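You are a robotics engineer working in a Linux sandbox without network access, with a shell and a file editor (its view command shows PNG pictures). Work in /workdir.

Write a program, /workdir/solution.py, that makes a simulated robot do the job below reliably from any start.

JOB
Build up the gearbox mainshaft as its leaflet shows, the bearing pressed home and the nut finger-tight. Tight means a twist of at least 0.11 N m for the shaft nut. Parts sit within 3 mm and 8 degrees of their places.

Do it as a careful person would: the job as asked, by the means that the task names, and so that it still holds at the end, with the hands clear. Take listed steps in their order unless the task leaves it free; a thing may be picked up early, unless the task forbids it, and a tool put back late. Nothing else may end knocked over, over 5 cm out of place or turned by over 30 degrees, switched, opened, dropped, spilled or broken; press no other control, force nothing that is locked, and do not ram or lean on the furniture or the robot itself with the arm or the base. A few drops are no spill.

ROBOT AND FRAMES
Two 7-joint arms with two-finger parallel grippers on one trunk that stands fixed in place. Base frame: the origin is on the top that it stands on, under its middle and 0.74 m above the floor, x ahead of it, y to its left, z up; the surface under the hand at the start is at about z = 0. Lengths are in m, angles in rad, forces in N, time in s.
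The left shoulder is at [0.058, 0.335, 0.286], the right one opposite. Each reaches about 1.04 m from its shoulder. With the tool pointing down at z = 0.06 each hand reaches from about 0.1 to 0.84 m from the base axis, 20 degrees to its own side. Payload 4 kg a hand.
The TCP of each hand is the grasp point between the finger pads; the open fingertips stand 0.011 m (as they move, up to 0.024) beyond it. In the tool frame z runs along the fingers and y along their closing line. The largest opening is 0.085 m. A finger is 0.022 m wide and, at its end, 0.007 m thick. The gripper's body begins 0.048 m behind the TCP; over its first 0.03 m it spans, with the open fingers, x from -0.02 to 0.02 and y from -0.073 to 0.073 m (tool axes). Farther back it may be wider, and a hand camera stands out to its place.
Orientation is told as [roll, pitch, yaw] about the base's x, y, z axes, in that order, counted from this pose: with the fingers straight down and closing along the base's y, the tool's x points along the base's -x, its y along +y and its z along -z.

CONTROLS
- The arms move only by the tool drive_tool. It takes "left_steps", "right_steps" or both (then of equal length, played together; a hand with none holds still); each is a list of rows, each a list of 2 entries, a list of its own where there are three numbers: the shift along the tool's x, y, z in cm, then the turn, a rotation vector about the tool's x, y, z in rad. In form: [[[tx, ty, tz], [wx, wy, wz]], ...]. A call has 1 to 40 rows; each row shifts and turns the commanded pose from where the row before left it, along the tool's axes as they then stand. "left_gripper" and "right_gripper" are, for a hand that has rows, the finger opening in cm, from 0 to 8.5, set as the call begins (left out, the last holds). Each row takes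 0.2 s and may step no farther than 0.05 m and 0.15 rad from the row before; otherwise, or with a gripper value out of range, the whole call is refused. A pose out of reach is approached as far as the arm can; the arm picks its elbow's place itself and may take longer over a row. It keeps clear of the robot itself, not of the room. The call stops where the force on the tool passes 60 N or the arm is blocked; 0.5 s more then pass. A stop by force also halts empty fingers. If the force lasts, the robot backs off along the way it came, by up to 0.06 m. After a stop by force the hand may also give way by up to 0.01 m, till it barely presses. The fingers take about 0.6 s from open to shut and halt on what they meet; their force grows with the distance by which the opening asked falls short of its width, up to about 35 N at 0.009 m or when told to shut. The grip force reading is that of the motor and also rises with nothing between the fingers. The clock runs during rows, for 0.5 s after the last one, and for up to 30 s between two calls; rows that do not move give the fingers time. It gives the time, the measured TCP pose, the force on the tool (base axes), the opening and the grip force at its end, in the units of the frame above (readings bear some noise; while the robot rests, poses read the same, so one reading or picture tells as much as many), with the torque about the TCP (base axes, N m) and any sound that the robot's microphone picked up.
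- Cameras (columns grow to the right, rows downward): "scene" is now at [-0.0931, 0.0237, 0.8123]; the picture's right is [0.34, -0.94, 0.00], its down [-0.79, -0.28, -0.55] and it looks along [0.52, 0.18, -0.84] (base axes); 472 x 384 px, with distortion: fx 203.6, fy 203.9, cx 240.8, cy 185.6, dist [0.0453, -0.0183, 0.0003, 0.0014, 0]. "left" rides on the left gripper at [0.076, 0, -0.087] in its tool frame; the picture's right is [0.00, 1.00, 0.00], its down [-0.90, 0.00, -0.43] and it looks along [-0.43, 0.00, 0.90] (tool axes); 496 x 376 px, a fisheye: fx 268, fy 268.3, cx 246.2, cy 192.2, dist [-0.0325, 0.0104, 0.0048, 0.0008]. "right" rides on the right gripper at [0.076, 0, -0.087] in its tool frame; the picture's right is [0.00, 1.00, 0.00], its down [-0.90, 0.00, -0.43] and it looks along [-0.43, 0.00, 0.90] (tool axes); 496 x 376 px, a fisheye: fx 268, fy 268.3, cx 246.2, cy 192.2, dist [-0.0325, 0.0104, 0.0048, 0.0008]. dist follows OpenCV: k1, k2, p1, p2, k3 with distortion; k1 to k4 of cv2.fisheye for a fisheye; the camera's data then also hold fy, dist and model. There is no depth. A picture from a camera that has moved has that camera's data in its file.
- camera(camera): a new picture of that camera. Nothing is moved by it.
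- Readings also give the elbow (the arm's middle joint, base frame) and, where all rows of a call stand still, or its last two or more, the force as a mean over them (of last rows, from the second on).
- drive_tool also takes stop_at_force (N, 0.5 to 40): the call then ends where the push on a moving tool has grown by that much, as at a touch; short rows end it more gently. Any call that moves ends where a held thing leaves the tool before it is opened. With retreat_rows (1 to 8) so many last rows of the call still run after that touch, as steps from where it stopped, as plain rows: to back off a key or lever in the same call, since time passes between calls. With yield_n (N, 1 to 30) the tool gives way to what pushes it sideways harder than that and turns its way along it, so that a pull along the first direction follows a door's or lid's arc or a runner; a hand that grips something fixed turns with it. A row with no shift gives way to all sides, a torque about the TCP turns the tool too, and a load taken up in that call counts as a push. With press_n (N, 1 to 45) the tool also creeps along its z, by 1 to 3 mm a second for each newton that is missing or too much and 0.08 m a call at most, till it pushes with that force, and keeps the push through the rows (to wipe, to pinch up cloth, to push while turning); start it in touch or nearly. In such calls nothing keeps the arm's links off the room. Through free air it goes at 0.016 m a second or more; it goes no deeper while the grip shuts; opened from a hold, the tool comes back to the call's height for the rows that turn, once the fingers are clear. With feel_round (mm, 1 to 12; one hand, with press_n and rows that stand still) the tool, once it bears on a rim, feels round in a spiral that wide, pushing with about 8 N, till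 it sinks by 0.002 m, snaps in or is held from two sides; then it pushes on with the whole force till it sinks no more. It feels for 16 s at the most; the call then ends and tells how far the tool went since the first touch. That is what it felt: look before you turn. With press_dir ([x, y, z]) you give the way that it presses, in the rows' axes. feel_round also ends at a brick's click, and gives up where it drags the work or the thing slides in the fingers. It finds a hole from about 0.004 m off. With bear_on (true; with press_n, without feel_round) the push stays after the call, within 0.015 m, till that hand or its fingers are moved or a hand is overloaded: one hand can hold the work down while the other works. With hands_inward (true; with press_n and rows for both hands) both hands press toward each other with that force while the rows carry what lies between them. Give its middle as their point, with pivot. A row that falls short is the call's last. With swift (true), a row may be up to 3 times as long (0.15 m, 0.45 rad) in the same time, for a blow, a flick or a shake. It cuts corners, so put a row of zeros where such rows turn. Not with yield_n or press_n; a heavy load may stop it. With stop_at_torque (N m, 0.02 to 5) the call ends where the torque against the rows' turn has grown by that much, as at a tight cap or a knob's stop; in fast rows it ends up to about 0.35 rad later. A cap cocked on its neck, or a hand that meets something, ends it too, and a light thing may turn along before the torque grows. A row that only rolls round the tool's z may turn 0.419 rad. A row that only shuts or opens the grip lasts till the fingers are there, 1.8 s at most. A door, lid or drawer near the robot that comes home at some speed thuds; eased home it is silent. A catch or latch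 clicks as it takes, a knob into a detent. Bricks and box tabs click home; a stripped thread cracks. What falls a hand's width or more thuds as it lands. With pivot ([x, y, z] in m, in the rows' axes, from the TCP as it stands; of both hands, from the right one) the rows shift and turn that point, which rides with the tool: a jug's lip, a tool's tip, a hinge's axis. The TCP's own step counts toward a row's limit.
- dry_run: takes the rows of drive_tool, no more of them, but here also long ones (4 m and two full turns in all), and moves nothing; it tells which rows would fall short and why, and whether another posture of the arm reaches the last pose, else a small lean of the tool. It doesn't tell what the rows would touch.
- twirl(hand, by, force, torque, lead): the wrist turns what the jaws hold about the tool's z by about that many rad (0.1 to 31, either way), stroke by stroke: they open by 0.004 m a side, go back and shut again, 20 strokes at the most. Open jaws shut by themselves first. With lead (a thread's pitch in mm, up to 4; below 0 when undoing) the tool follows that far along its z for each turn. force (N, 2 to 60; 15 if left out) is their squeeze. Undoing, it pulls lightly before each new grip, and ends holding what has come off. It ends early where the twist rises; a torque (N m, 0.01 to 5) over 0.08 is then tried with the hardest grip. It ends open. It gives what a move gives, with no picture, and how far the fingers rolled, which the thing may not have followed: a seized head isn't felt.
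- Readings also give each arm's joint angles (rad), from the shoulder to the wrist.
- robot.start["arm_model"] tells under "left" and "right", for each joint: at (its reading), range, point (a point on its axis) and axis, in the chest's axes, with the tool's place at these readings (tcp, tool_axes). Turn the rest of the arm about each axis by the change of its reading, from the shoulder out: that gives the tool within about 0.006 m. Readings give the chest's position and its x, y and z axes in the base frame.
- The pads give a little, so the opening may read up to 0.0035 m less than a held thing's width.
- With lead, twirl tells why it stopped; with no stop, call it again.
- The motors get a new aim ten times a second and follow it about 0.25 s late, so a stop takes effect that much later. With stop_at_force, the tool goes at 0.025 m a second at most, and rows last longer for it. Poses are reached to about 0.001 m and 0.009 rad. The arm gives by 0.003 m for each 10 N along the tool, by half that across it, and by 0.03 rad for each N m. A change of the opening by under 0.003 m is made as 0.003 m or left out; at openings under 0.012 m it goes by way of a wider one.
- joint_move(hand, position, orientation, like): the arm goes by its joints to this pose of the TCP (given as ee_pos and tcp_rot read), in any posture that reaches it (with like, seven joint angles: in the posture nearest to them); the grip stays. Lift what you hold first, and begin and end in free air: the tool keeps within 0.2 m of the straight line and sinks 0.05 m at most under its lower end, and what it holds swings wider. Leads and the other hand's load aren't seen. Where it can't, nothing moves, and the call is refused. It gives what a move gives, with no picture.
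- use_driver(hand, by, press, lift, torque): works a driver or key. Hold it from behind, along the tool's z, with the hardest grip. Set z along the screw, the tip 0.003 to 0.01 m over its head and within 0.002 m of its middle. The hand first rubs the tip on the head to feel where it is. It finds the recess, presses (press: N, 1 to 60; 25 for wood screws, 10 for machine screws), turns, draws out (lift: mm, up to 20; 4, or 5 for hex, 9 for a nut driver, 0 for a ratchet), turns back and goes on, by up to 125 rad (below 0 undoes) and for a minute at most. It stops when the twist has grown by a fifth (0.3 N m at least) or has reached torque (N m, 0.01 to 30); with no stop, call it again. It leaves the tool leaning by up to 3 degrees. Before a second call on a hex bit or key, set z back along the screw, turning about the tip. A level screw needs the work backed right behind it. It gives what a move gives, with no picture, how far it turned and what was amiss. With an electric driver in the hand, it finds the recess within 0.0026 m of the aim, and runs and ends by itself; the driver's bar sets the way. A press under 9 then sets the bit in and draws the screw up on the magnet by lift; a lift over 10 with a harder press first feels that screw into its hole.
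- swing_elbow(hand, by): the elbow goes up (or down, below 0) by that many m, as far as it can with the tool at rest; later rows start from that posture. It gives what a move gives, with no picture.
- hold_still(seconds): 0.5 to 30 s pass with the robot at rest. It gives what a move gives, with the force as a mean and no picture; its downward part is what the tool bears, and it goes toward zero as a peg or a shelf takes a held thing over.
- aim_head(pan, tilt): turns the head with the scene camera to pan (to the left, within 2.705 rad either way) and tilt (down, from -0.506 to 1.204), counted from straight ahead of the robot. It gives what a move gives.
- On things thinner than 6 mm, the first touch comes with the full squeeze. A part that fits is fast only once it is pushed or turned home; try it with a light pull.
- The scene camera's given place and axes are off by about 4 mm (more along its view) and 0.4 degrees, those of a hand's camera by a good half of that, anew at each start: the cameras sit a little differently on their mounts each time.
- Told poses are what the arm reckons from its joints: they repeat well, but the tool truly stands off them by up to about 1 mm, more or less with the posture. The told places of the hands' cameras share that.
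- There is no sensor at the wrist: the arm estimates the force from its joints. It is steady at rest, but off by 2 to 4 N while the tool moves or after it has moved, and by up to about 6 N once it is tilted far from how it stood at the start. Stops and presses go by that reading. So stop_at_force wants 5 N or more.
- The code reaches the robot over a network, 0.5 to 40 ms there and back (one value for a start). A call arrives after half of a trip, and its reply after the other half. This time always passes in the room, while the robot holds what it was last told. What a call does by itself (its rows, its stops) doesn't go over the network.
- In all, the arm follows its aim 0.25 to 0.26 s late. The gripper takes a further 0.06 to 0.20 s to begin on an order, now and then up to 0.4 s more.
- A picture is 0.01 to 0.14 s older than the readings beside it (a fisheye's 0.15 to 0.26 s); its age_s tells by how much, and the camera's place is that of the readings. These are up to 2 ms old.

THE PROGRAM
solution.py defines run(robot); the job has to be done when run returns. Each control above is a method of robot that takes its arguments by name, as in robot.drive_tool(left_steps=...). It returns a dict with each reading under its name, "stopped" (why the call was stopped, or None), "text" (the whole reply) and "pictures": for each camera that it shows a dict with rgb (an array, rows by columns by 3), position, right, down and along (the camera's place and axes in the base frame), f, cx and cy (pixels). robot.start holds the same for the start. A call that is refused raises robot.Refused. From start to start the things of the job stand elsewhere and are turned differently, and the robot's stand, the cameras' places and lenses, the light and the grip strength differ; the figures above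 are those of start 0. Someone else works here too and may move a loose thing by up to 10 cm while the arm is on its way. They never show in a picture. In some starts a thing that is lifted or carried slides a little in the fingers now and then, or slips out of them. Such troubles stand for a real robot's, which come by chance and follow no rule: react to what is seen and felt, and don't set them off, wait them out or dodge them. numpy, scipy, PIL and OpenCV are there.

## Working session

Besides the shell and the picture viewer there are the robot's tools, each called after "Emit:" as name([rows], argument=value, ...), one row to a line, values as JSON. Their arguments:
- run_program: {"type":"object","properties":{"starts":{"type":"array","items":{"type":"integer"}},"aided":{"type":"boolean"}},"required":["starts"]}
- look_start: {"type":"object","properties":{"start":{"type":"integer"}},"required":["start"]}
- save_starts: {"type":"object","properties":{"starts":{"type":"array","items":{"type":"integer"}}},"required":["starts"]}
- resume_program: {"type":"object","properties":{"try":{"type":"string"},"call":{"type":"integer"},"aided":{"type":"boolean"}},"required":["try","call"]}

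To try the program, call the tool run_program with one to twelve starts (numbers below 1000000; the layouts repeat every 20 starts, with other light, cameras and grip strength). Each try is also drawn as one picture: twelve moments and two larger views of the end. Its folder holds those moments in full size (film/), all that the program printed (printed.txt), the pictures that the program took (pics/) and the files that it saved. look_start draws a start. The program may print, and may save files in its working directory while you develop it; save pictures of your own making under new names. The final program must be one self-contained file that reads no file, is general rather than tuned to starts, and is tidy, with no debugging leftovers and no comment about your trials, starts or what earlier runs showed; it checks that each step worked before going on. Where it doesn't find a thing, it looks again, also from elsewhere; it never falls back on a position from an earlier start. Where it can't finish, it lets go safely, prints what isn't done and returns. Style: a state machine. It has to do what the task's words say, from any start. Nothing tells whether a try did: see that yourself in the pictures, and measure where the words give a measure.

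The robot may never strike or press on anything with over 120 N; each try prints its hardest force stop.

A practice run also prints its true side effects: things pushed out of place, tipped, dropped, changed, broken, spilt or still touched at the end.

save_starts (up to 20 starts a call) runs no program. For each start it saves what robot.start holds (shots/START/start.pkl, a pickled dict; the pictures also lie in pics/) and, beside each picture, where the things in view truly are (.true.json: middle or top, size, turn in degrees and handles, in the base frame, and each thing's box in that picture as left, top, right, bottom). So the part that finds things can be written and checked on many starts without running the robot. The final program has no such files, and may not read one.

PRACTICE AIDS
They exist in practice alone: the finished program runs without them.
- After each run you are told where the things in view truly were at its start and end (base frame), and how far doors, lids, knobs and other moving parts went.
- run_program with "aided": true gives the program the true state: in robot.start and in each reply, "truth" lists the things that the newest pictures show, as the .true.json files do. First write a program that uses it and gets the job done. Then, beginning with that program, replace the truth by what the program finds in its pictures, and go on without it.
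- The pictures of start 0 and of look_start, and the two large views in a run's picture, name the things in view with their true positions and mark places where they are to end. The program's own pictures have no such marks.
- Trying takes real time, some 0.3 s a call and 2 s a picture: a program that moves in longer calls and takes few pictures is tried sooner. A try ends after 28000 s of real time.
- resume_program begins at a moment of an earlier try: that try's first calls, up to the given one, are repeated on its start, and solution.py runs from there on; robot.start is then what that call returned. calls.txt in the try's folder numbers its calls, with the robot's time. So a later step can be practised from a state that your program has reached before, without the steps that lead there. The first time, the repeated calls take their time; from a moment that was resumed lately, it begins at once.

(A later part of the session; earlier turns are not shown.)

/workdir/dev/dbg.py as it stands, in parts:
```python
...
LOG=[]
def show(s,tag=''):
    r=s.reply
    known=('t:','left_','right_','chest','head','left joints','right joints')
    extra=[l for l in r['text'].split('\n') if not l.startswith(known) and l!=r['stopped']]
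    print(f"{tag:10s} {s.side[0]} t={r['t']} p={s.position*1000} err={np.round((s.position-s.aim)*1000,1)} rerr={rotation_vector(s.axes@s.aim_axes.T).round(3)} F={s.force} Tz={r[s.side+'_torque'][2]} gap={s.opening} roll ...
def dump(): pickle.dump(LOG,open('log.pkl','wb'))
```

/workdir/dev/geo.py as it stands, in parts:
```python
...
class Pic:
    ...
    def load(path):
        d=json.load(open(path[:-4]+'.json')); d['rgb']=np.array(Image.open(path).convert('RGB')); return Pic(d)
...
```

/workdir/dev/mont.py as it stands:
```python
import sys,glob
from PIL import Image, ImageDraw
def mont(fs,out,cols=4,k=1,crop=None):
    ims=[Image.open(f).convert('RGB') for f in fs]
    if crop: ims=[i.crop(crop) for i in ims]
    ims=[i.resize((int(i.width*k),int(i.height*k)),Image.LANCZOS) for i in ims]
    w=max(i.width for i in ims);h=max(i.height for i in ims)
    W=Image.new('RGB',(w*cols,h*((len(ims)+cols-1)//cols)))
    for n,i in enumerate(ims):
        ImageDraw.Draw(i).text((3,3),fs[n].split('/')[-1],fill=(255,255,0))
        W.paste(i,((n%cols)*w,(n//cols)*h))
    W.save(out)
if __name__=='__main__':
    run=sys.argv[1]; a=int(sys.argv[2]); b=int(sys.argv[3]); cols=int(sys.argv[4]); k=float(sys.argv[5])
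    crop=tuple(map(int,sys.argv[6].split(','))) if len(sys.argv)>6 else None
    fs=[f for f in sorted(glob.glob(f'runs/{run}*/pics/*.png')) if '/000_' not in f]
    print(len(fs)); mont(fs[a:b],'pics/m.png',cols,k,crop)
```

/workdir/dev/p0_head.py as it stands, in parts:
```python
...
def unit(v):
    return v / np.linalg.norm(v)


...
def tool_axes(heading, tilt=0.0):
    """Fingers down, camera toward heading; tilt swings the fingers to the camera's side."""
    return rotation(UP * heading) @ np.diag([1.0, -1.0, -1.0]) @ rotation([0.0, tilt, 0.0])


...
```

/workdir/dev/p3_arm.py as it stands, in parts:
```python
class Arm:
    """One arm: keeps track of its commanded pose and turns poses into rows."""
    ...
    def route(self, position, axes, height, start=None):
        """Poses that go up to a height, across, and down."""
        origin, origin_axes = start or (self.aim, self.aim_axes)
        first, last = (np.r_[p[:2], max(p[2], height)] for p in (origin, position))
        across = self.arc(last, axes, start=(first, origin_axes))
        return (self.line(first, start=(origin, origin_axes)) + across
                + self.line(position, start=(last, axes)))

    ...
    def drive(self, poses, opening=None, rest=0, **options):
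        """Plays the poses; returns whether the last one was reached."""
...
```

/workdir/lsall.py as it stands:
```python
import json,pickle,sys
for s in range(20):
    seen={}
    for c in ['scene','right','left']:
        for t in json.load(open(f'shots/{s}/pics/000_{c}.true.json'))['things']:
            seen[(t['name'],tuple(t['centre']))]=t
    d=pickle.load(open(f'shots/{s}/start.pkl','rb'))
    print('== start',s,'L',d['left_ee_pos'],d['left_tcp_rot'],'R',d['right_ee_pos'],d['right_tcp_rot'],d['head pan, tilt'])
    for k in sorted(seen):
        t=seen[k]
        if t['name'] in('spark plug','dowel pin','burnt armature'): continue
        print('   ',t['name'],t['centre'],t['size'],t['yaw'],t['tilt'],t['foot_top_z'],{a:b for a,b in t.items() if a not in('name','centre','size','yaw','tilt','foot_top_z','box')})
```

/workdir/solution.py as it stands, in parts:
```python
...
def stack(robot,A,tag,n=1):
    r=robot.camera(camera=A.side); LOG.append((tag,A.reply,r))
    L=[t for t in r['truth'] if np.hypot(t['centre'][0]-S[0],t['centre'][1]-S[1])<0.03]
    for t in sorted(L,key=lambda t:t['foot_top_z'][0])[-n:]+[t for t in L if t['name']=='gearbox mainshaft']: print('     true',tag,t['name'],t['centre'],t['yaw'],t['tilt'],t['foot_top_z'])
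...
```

View /workdir/pics/m.png

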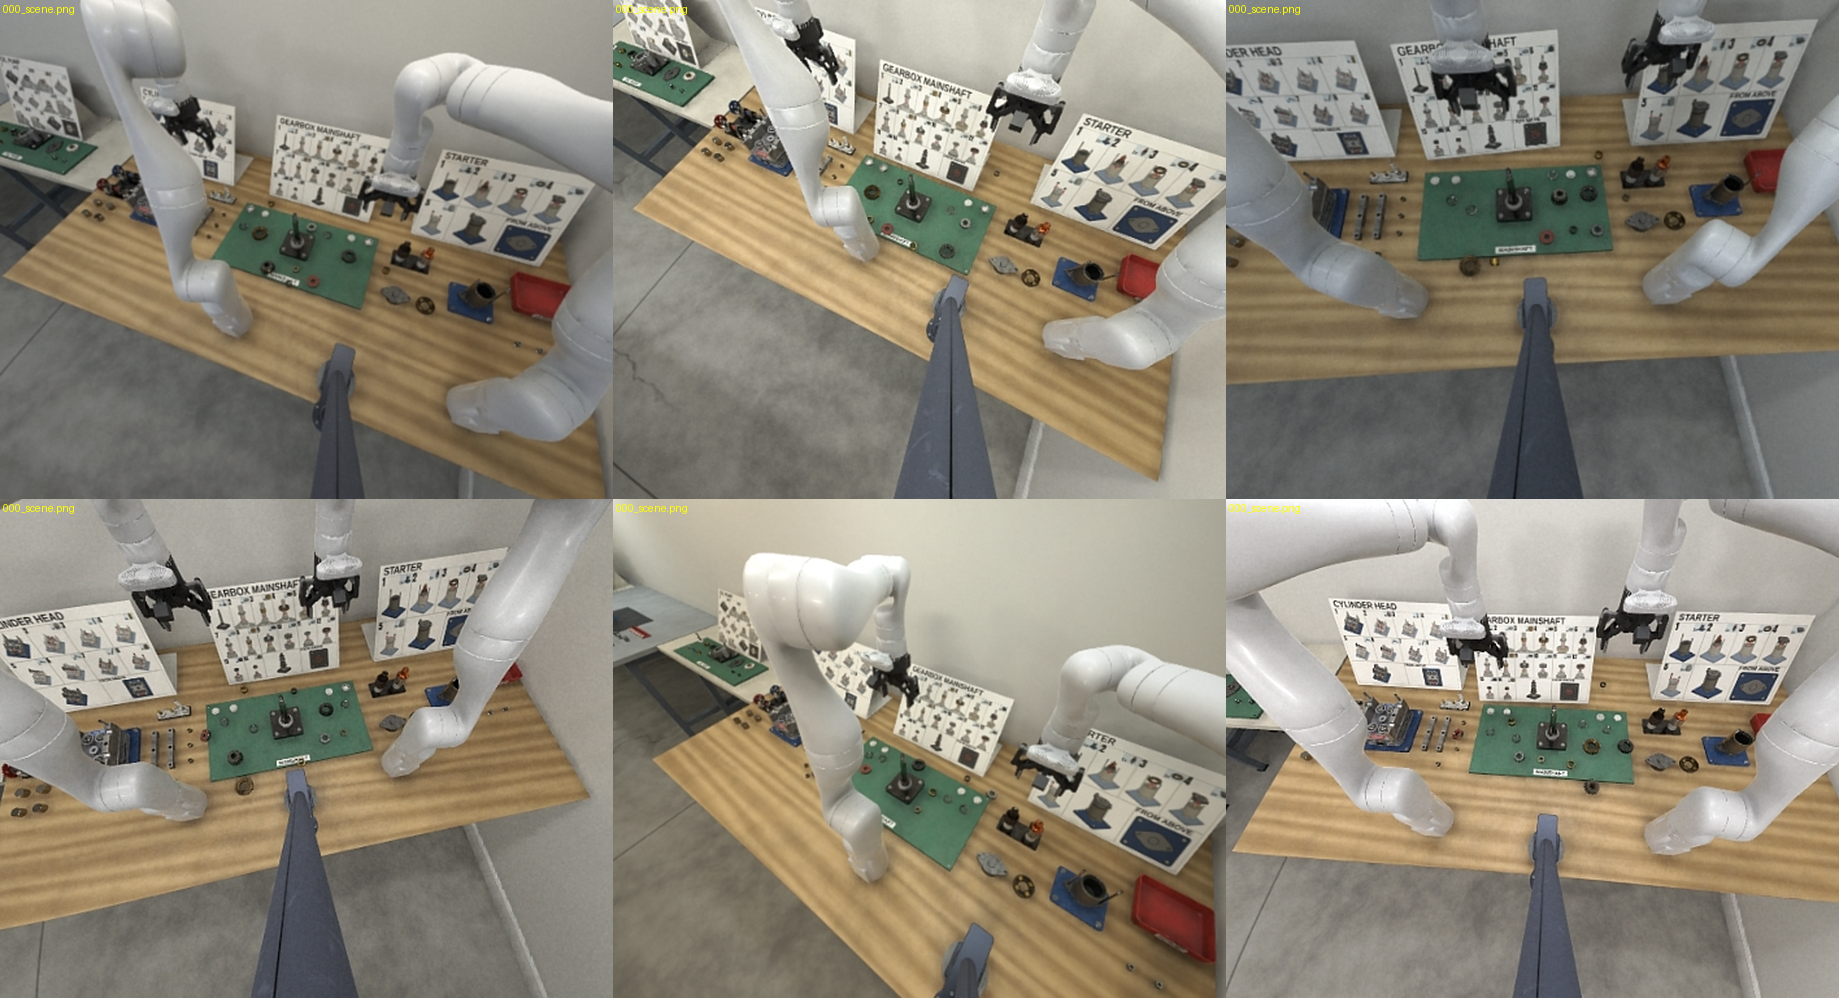

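```bash
cd /workdir; python dev/mont.py 004 0 12 4 1; python lsall.py | grep -v leaflet | awk '/==/{print} /mainshaft/{print}' | cut -c1-200
```

```text
15
== start 0 L [0.4513, 0.6021, 0.2924] [0.0, 0.0, 0.002] R [0.3766, 0.0003, 0.2913] [0.0, 0.0, 0.0] [0.342, 0.99]
== start 1 L [0.4203, 0.6247, 0.2715] [0.0, -0.002, 0.0] R [0.375, 0.0297, 0.3503] [0.0, 0.0, 0.0] [0.436, 1.201]
== start 2 L [0.4286, 0.168, 0.2968] [0.0, 0.0, 0.002] R [0.3608, -0.1054, 0.3601] [0.0, 0.0, 0.002] [0.019, 1.122]
    gearbox mainshaft [0.365, 0.0, 0.104] [0.104, 0.104, 0.184] -90.0 0 [0.012, 0.196] {}
== start 3 L [0.4055, 0.2168, 0.3575] [0.0, 0.0, 0.0] R [0.4352, -0.1479, 0.3244] [0.0, 0.0, 0.002] [0.15, 1.133]
== start 4 L [0.4743, 0.4919, 0.3226] [0.0, 0.0, 0.0] R [0.3705, 0.0651, 0.2787] [0.0, 0.0, 0.002] [0.607, 1.075]
== start 5 L [0.4415, 0.584, 0.3225] [0.0, 0.0, 0.0] R [0.3733, 0.0447, 0.3306] [0.0, 0.0, -0.002] [0.541, 1.058]
== start 6 L [0.3733, 0.5035, 0.3174] [0.0, 0.002, 0.0] R [0.3762, 0.0022, 0.2703] [0.0, 0.0, 0.0] [0.649, 1.201]
    gearbox mainshaft [0.315, 0.2, 0.104] [0.104, 0.104, 0.184] -90.0 0 [0.012, 0.196] {}
== start 7 L [0.3655, 0.0888, 0.3325] [0.0, 0.0, 0.0] R [0.4653, -0.2803, 0.2847] [0.002, -0.002, 0.0] [-0.051, 1.201]
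== start 8 L [0.4207, 0.1849, 0.3344] [0.0, 0.0, 0.0] R [0.4292, -0.1643, 0.3024] [0.0, -0.002, 0.0] [-0.208, 1.201]
== start 9 L [0.4243, 0.585, 0.3274] [0.0, 0.002, 0.0] R [0.3759, 0.0199, 0.3514] [0.0, 0.0, 0.0] [0.623, 1.086]
== start 10 L [0.4097, 0.4745, 0.3304] [0.0, 0.0, 0.0] R [0.3745, 0.039, 0.2859] [-0.002, 0.0, -0.002] [0.248, 1.042]
== start 11 L [0.4489, 0.5142, 0.3706] [0.0, 0.0, 0.0] R [0.3731, 0.0483, 0.283] [0.0, 0.0, 0.0] [0.642, 1.0]
    gearbox mainshaft [0.315, 0.25, 0.104] [0.104, 0.104, 0.184] -90.0 0 [0.012, 0.196] {}
== start 12 L [0.4816, 0.5274, 0.2717] [0.0, 0.0, -0.002] R [0.3765, 0.001, 0.3177] [0.0, 0.0, 0.0] [0.281, 1.033]
== start 13 L [0.4356, 0.4517, 0.3654] [0.002, -0.002, 0.002] R [0.3751, 0.0268, 0.3019] [0.0, 0.0, 0.0] [0.62, 0.932]
== start 14 L [0.4179, 0.6255, 0.2975] [0.0, 0.0, 0.0] R [0.3759, 0.0144, 0.2835] [0.0, 0.0, 0.0] [0.606, 1.197]
== start 15 L [0.3858, 0.4626, 0.3384] [0.0, 0.0, 0.0] R [0.3753, 0.0263, 0.277] [0.0, 0.0, -0.002] [0.592, 0.813]
== start 16 L [0.463, 0.5926, 0.2786] [-0.002, 0.0, 0.002] R [0.3736, 0.0429, 0.3299] [-0.002, 0.0, -0.002] [0.415, 1.201]
== start 17 L [0.3382, 0.506, 0.3781] [0.0, -0.003, -0.002] R [0.375, 0.0264, 0.3012] [0.0, 0.0, 0.002] [0.841, 1.052]
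== start 18 L [0.4144, 0.199, 0.2998] [0.0, 0.0, 0.001] R [0.4314, -0.1599, 0.3577] [0.0, 0.0, 0.0] [0.075, 1.065]
== start 19 L [0.4291, 0.1647, 0.3112] [0.0, 0.0, 0.002] R [0.4754, -0.2644, 0.3123] [0.002, -0.001, 0.0] [0.0, 1.063]
    gearbox mainshaft [0.315, 0.05, 0.104] [0.104, 0.104, 0.184] -90.0 0 [0.012, 0.196] {}
```

View /workdir/pics/m.png

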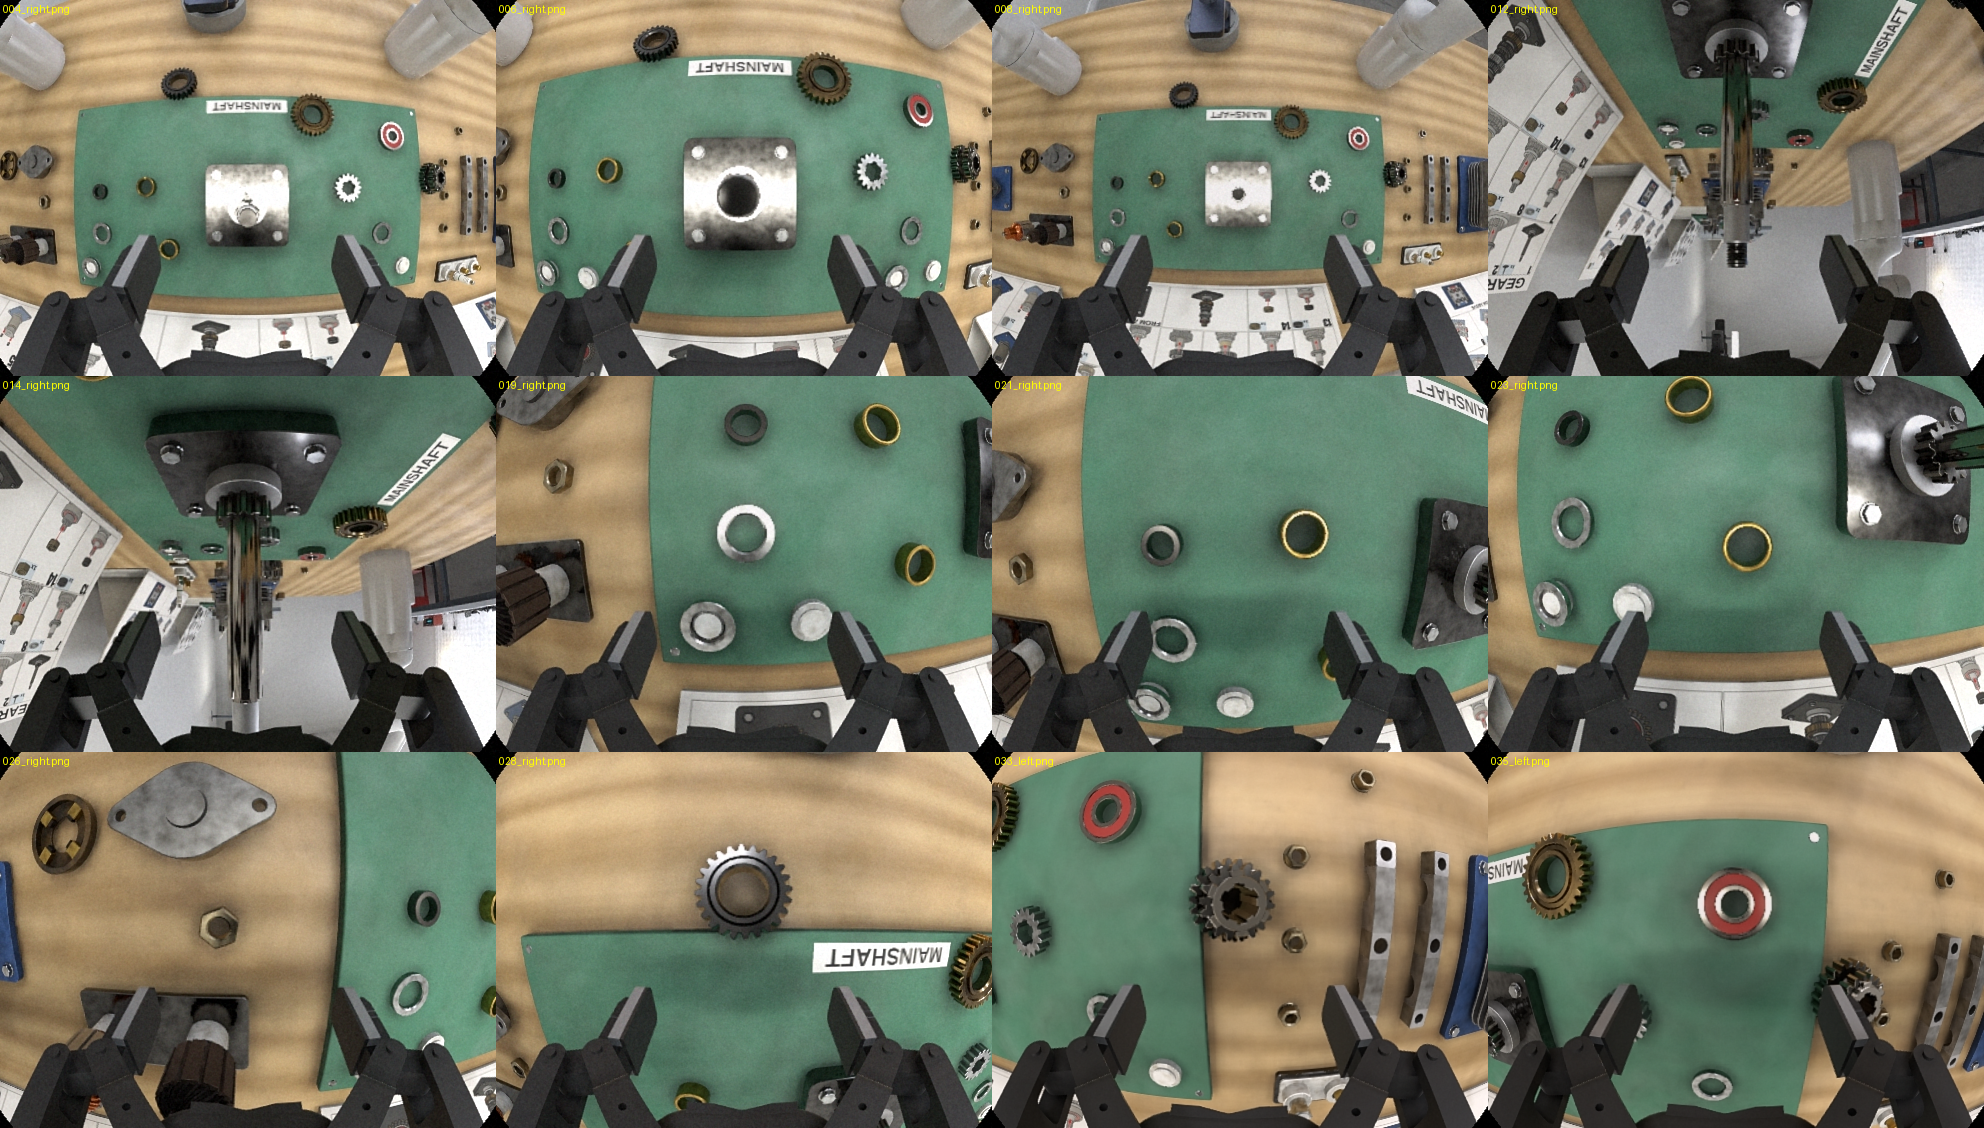

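```bash
cd /workdir; python - <<'E'
import pickle,numpy as np
from PIL import Image,ImageDraw
L=pickle.load(open('runs/008_start2/log.pkl','rb'))
ims=[]
for tag,rep,r in L:
    if tag in('over','end'):
        p=list(r['pictures'].values())[0]
        ims.append(Image.fromarray(p['rgb']).crop((128,40,368,330)).resize((300,362),Image.LANCZOS))
print(len(ims))
W=Image.new('RGB',(300*7,362*4))
for n,i in enumerate(ims[:28]): W.paste(i,((n%7)*300,(n//7)*362))
W.save('pics/m.png')
E
```

```text
25
```

View /workdir/pics/m.png

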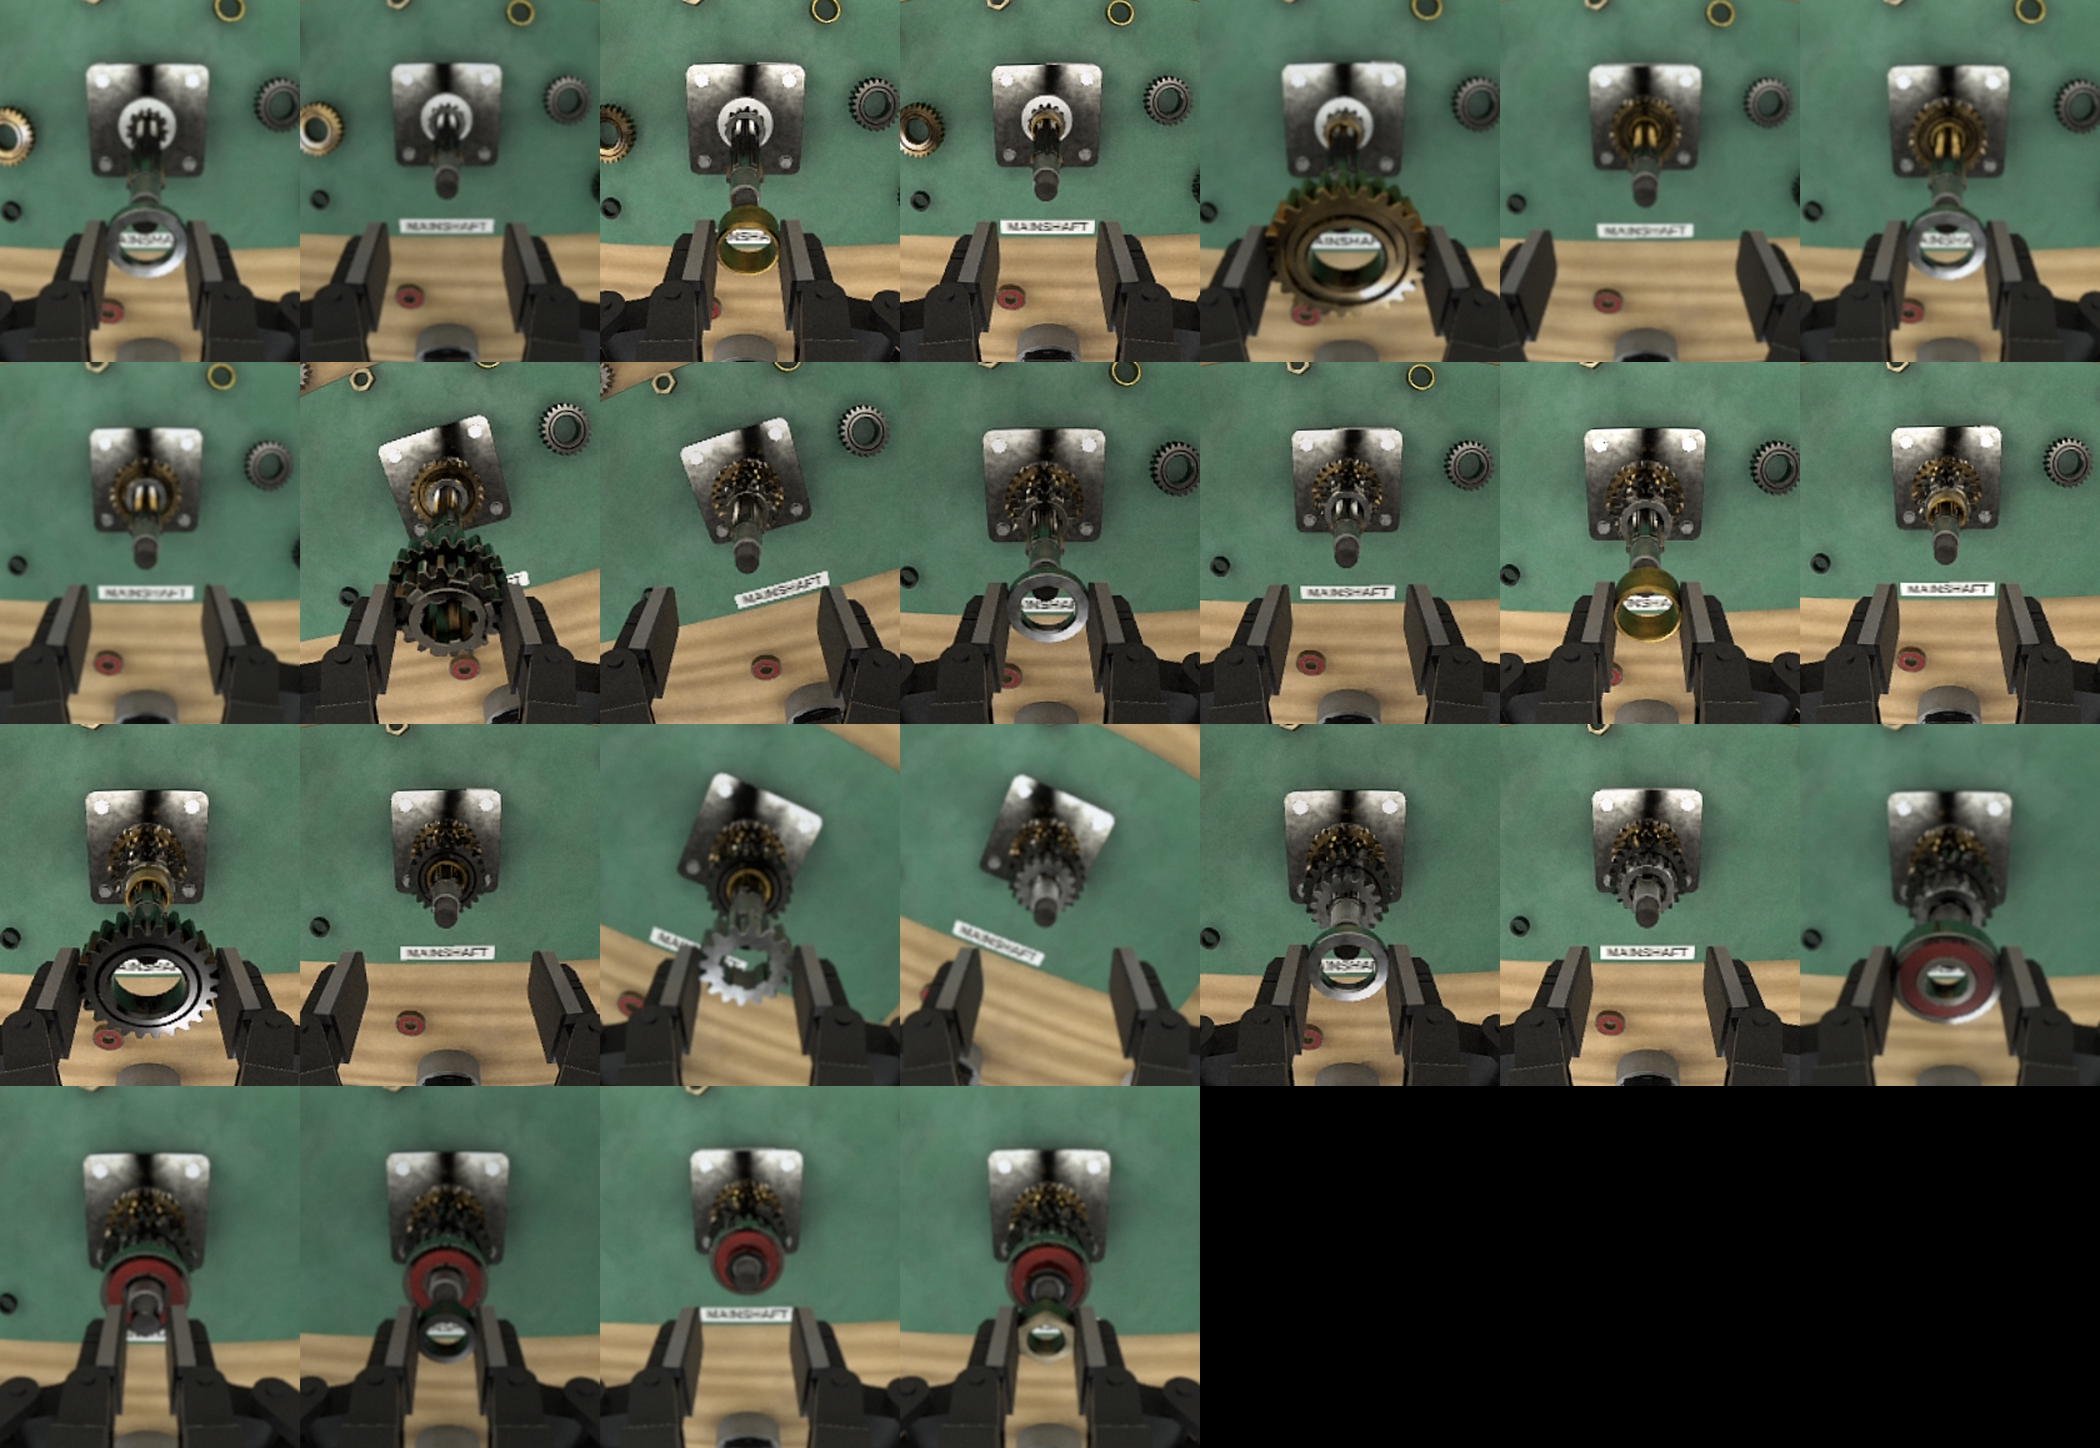

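```bash
cd /workdir; cat > dev/p1_view.py <<'E'
class View:
    """A picture with its camera's geometry."""

    def __init__(self, picture):
        self.rgb = np.asarray(picture["rgb"], np.float32)
        self.origin = np.array(picture["position"], float)
        left, _, right = np.linalg.svd(np.array([picture["right"], picture["down"], picture["along"]], float).T)
        self.axes = left @ right
        self.focus = np.array([picture["f"], picture["fy"]])
        self.middle = np.array([picture["cx"], picture["cy"]])
        self.lens, self.fisheye = picture["dist"], picture["model"] == "fisheye"

    def project(self, points):
        local = (points - self.origin) @ self.axes
        off = np.maximum(np.hypot(local[..., 0], local[..., 1]), 1e-9)
        k = self.lens
        if self.fisheye:
            angle = np.arctan2(off, local[..., 2])
            square = angle ** 2
            radius = angle * (1 + square * (k[0] + square * (k[1] + square * (k[2] + square * k[3]))))
        else:
            slope = np.minimum(off / np.maximum(local[..., 2], 1e-6), 1.7)
            radius = slope * (1 + slope ** 2 * (k[0] + slope ** 2 * k[1]))
        return local[..., :2] * (radius / off)[..., None] * self.focus + self.middle


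E
cat > dev/t_survey.py <<'E'
PARK={'left':(np.array([0.28,0.56,0.36]),tool_axes(1.4)),'right':(np.array([0.28,-0.49,0.36]),tool_axes(0.2))}
def snap(robot,cam,tag,A=None):
    r=robot.camera(camera=cam); LOG.append(dict(tag=tag,cam=cam,pic=r['pictures'][cam],truth=r.get('truth'),tcp=A and (A.position,A.axes,A.opening)))
    return View(r['pictures'][cam])
def run(robot):
    arms=[Arm(robot,'left'),Arm(robot,'right')]
    for A in arms:
        ok=A.drive(A.route(*PARK[A.side],0.30))
        if not ok: show(A,'park')
    robot.aim_head(pan=0.35,tilt=1.05)
    v=snap(robot,'scene','scene')
    gx,gy=np.meshgrid(np.arange(0.05,0.7,0.004),np.arange(-0.7,0.9,0.004),indexing='ij')
    uv=v.project(np.stack([gx,gy,0*gx+0.012],-1)).astype(np.float32)
    im=cv2.remap(v.rgb,uv[...,0],uv[...,1],cv2.INTER_LINEAR)
    green=((im[...,1]>1.2*im[...,0])&(im[...,1]>1.05*im[...,2])).astype(np.uint8)
    n,lab,st,ce=cv2.connectedComponentsWithStats(cv2.morphologyEx(green,cv2.MORPH_OPEN,np.ones((3,3))))
    m=lab==1+np.argmax(st[1:,4])
    lo=np.array([gx[m].min(),gy[m].min()]); hi=np.array([gx[m].max(),gy[m].max()]); c=(lo+hi)/2
    print('mat',lo,hi,c)
    pts=[(dx,dy) for k,dy in enumerate((-0.33,-0.11,0.11,0.33)) for dx in ((-0.10,0.13) if k%2==0 else (0.13,-0.10))]
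    cur=None
    for d in pts:
        P=np.r_[c+d,0.29]
        A=arms[0] if P[1]>0.0 else arms[1]
        off=P[:2]-A.shoulder[:2]; P[:2]=A.shoulder[:2]+unit(off)*np.clip(np.linalg.norm(off),0.19,0.63)
        if cur not in(None,A): cur.drive(cur.route(*PARK[cur.side],0.30))
        cur=A
        ok=A.drive(A.route(P,tool_axes(0),0.29),rest=1)
        if not ok: show(A,'survey')
        snap(robot,A.side,'survey',A)
    print('t',A.reply['t'])
    dump()
E
cat dev/p0_head.py dev/p1_view.py dev/p3_arm.py dev/dbg.py dev/t_survey.py > solution.py
```

```text
(no output)
```

Emit:
run_program(starts=[20,21,22,23], aided=true)

```text
start 20: the program ran to its end; ended at 36 s after 21 calls; force stops 0; side effects: none; picture: runs/011_start20/film.png
truly, at the start (base frame, m): thrust collar middle [0.46, 0.485, 0.022], turned -90.0 degrees; bronze bush middle [0.522, 0.426, 0.008], turned 58.0 degrees; large golden gear middle [0.368, 0.401, 0.019], turned -160.0 degrees; thrust collar middle [0.378, 0.475, 0.015], turned -94.0 degrees; double sliding gear middle [0.245, 0.312, 0.029], turned 92.0 degrees; thrust collar middle [0.445, 0.163, 0.015], turned -79.0 degrees; bronze bush middle [0.377, -0.068, 0.008], turned 41.0 degrees; black gear middle [0.381, 0.065, 0.019], turned -11.0 degrees; small splined gear middle [0.454, 0.229, 0.019], turned -95.0 degrees; thrust collar middle [0.459, 0.014, 0.022], turned -94.0 degrees; seal sleeve middle [0.217, 0.224, 0.017], turned 89.0 degrees; ball bearing middle [0.25, 0.152, 0.018], turned -57.0 degrees; shaft nut middle [0.274, 0.221, 0.018], turned 153.0 degrees; burnt armature middle [0.44, -0.104, 0.06], turned -90.0 degrees; new armature middle [0.44, -0.176, 0.06], turned -90.0 degrees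; end cover middle [0.295, -0.11, 0.014], turned -90.0 degrees
truly, at the end (base frame, m): thrust collar middle [0.46, 0.485, 0.022], turned -90.0 degrees; bronze bush middle [0.522, 0.426, 0.008], turned 58.0 degrees; large golden gear middle [0.368, 0.401, 0.019], turned -160.0 degrees; thrust collar middle [0.378, 0.475, 0.015], turned -94.0 degrees; double sliding gear middle [0.245, 0.312, 0.029], turned 92.0 degrees; thrust collar middle [0.445, 0.163, 0.015], turned -79.0 degrees; bronze bush middle [0.377, -0.068, 0.008], turned 41.0 degrees; black gear middle [0.381, 0.065, 0.019], turned -11.0 degrees; small splined gear middle [0.454, 0.229, 0.019], turned -95.0 degrees; thrust collar middle [0.459, 0.014, 0.022], turned -94.0 degrees; seal sleeve middle [0.217, 0.224, 0.017], turned 89.0 degrees; ball bearing middle [0.25, 0.152, 0.018], turned -57.0 degrees; shaft nut middle [0.274, 0.221, 0.018], turned 153.0 degrees; carrier nut middle [0.3, 0.58, 0.006], turned -90.0 degrees; carrier nut middle [0.24, 0.63, 0.006], turned -90.0 degrees; carrier nut middle [0.355, 0.58, 0.006], turned -90.0 degrees
mat [ 0.218 -0.016] [0.49  0.512] [0.354 0.248]
t 35.5

start 21: the program ran to its end; ended at 35 s after 21 calls; force stops 0; side effects: none; picture: runs/011_start21/film.png
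truly, at the start (base frame, m): thrust collar middle [0.36, 0.485, 0.022], turned -90.0 degrees; bronze bush middle [0.149, 0.363, 0.02], turned 39.0 degrees; large golden gear middle [0.25, 0.41, 0.019], turned -118.0 degrees; thrust collar middle [0.36, 0.423, 0.022], turned -90.0 degrees; double sliding gear middle [0.094, 0.43, 0.02], turned -2.0 degrees; thrust collar middle [0.308, 0.122, 0.015], turned -119.0 degrees; bronze bush middle [0.126, 0.183, 0.02], turned 77.0 degrees; black gear middle [0.159, 0.073, 0.019], turned 131.0 degrees; small splined gear middle [0.279, 0.057, 0.019], turned 155.0 degrees; thrust collar middle [0.36, 0.015, 0.022], turned -90.0 degrees; seal sleeve middle [0.336, 0.34, 0.017], turned 161.0 degrees; ball bearing middle [0.145, 0.292, 0.018], turned -167.0 degrees; shaft nut middle [0.533, 0.027, 0.006], turned -117.0 degrees; spark plug middle [0.387, 0.592, 0.048], turned -90.0 degrees; dowel pin middle [0.387, 0.63, 0.021], turned -90.0 degrees; dowel pin middle [0.387, 0.668, 0.021], turned -90.0 degrees
truly, at the end (base frame, m): thrust collar middle [0.36, 0.485, 0.022], turned -90.0 degrees; bronze bush middle [0.149, 0.363, 0.02], turned 39.0 degrees; large golden gear middle [0.25, 0.41, 0.019], turned -118.0 degrees; thrust collar middle [0.36, 0.423, 0.022], turned -90.0 degrees; double sliding gear middle [0.094, 0.43, 0.02], turned -2.0 degrees; thrust collar middle [0.308, 0.122, 0.015], turned -119.0 degrees; bronze bush middle [0.126, 0.183, 0.02], turned 77.0 degrees; black gear middle [0.159, 0.073, 0.019], turned 131.0 degrees; small splined gear middle [0.279, 0.057, 0.019], turned 155.0 degrees; thrust collar middle [0.36, 0.015, 0.022], turned -90.0 degrees; seal sleeve middle [0.336, 0.34, 0.017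], turned 161.0 degrees; ball bearing middle [0.145, 0.292, 0.018], turned -167.0 degrees; shaft nut middle [0.533, 0.027, 0.006], turned -117.0 degrees; carrier nut middle [0.14, 0.63, 0.006], turned -90.0 degrees; carrier nut middle [0.2, 0.58, 0.006], turned -90.0 degrees; cam carrier middle [0.255, 0.638, 0.009], turned -90.0 degrees
mat [ 0.118 -0.008] [0.39 0.52] [0.254 0.256]
t 34.5

start 22: the program ran to its end; ended at 38 s after 21 calls; force stops 0; side effects: none; picture: runs/011_start22/film.png
truly, at the start (base frame, m): thrust collar middle [0.385, 0.229, 0.015], turned -98.0 degrees; bronze bush middle [0.511, -0.203, 0.008], turned -94.0 degrees; large golden gear middle [0.354, 0.137, 0.019], turned -69.0 degrees; thrust collar middle [0.46, 0.173, 0.022], turned -90.0 degrees; double sliding gear middle [0.287, -0.192, 0.029], turned 77.0 degrees; thrust collar middle [0.361, -0.222, 0.015], turned -69.0 degrees; bronze bush middle [0.47, -0.07, 0.02], turned 97.0 degrees; black gear middle [0.384, -0.125, 0.019], turned -128.0 degrees; small splined gear middle [0.52, 0.115, 0.007], turned -9.0 degrees; thrust collar middle [0.46, -0.235, 0.022], turned -90.0 degrees; seal sleeve middle [0.268, 0.149, 0.017], turned -53.0 degrees; ball bearing middle [0.11, 0.052, 0.006], turned 126.0 degrees; shaft nut middle [0.484, 0.046, 0.018], turned -50.0 degrees; gearbox mainshaft middle [0.365, 0.0, 0.104], turned -90.0 degrees; burnt armature middle [0.44, -0.354, 0.06], turned -90.0 degrees; mainshaft leaflet middle [0.657, 0.003, 0.133], turned -90.0 degrees
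truly, at the end (base frame, m): thrust collar middle [0.385, 0.229, 0.015], turned -98.0 degrees; bronze bush middle [0.511, -0.203, 0.008], turned -94.0 degrees; large golden gear middle [0.354, 0.137, 0.019], turned -69.0 degrees; thrust collar middle [0.46, 0.173, 0.022], turned -90.0 degrees; double sliding gear middle [0.287, -0.192, 0.029], turned 77.0 degrees; thrust collar middle [0.361, -0.222, 0.015], turned -69.0 degrees; bronze bush middle [0.47, -0.07, 0.02], turned 97.0 degrees; black gear middle [0.384, -0.125, 0.019], turned -128.0 degrees; small splined gear middle [0.52, 0.115, 0.007], turned -9.0 degrees; thrust collar middle [0.46, -0.235, 0.022], turned -90.0 degrees; seal sleeve middle [0.268, 0.149, 0.017], turned -53.0 degrees; ball bearing middle [0.11, 0.052, 0.006], turned 126.0 degrees; shaft nut middle [0.484, 0.046, 0.018], turned -50.0 degrees; carrier nut middle [0.3, 0.33, 0.006], turned -90.0 degrees; carrier nut middle [0.24, 0.38, 0.006], turned -90.0 degrees; cam carrier middle [0.355, 0.388, 0.009], turned -90.0 degrees
mat [ 0.218 -0.26 ] [0.494 0.272] [0.356 0.006]
t 37.8

start 23: the program ran to its end; ended at 38 s after 21 calls; force stops 0; side effects: none; picture: runs/011_start23/film.png
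truly, at the start (base frame, m): thrust collar middle [0.358, 0.244, 0.015], turned -104.0 degrees; bronze bush middle [0.29, -0.085, 0.02], turned 155.0 degrees; large golden gear middle [0.194, 0.139, 0.019], turned -152.0 degrees; thrust collar middle [0.41, 0.223, 0.022], turned -90.0 degrees; double sliding gear middle [0.278, 0.34, 0.02], turned 5.0 degrees; thrust collar middle [0.358, -0.163, 0.015], turned -93.0 degrees; bronze bush middle [0.373, -0.054, 0.02], turned -53.0 degrees; black gear middle [0.143, -0.046, 0.014], turned -88.0 degrees; small splined gear middle [0.293, 0.185, 0.019], turned 47.0 degrees; thrust collar middle [0.41, -0.185, 0.022], turned -90.0 degrees; seal sleeve middle [0.297, -0.163, 0.017], turned -133.0 degrees; ball bearing middle [0.217, 0.261, 0.018], turned -148.0 degrees; shaft nut middle [0.313, -0.294, 0.006], turned 170.0 degrees; burnt armature middle [0.39, -0.304, 0.06], turned -90.0 degrees; new armature middle [0.39, -0.376, 0.06], turned -90.0 degrees; armature stand middle [0.39, -0.34, 0.015], turned -90.0 degrees
truly, at the end (base frame, m): thrust collar middle [0.358, 0.244, 0.015], turned -104.0 degrees; bronze bush middle [0.29, -0.085, 0.02], turned 155.0 degrees; large golden gear middle [0.194, 0.139, 0.019], turned -152.0 degrees; thrust collar middle [0.41, 0.223, 0.022], turned -90.0 degrees; double sliding gear middle [0.278, 0.34, 0.02], turned 5.0 degrees; thrust collar middle [0.358, -0.163, 0.015], turned -93.0 degrees; bronze bush middle [0.373, -0.054, 0.02], turned -53.0 degrees; black gear middle [0.143, -0.046, 0.014], turned -88.0 degrees; small splined gear middle [0.293, 0.185, 0.019], turned 47.0 degrees; thrust collar middle [0.41, -0.185, 0.022], turned -90.0 degrees; seal sleeve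 middle [0.297, -0.163, 0.017], turned -133.0 degrees; ball bearing middle [0.217, 0.261, 0.018], turned -148.0 degrees; shaft nut middle [0.313, -0.294, 0.006], turned 170.0 degrees; carrier nut middle [0.25, 0.38, 0.006], turned -90.0 degrees; carrier nut middle [0.19, 0.43, 0.006], turned -90.0 degrees; cam carrier middle [0.305, 0.438, 0.009], turned -90.0 degrees
mat [ 0.17  -0.208] [0.45 0.34] [0.31  0.066]
t 37.7
```

```bash
ls /workdir/runs
```

```text
002_start1
003_start3
004_start3
005_start3
006_start0
007_start0
008_start2
009_start2
010_start2
011_start20
011_start21
011_start22
011_start23
```

```bash
cd /workdir; python dev/mont.py 011_start21 0 9 3 1.2
```

```text
9
```

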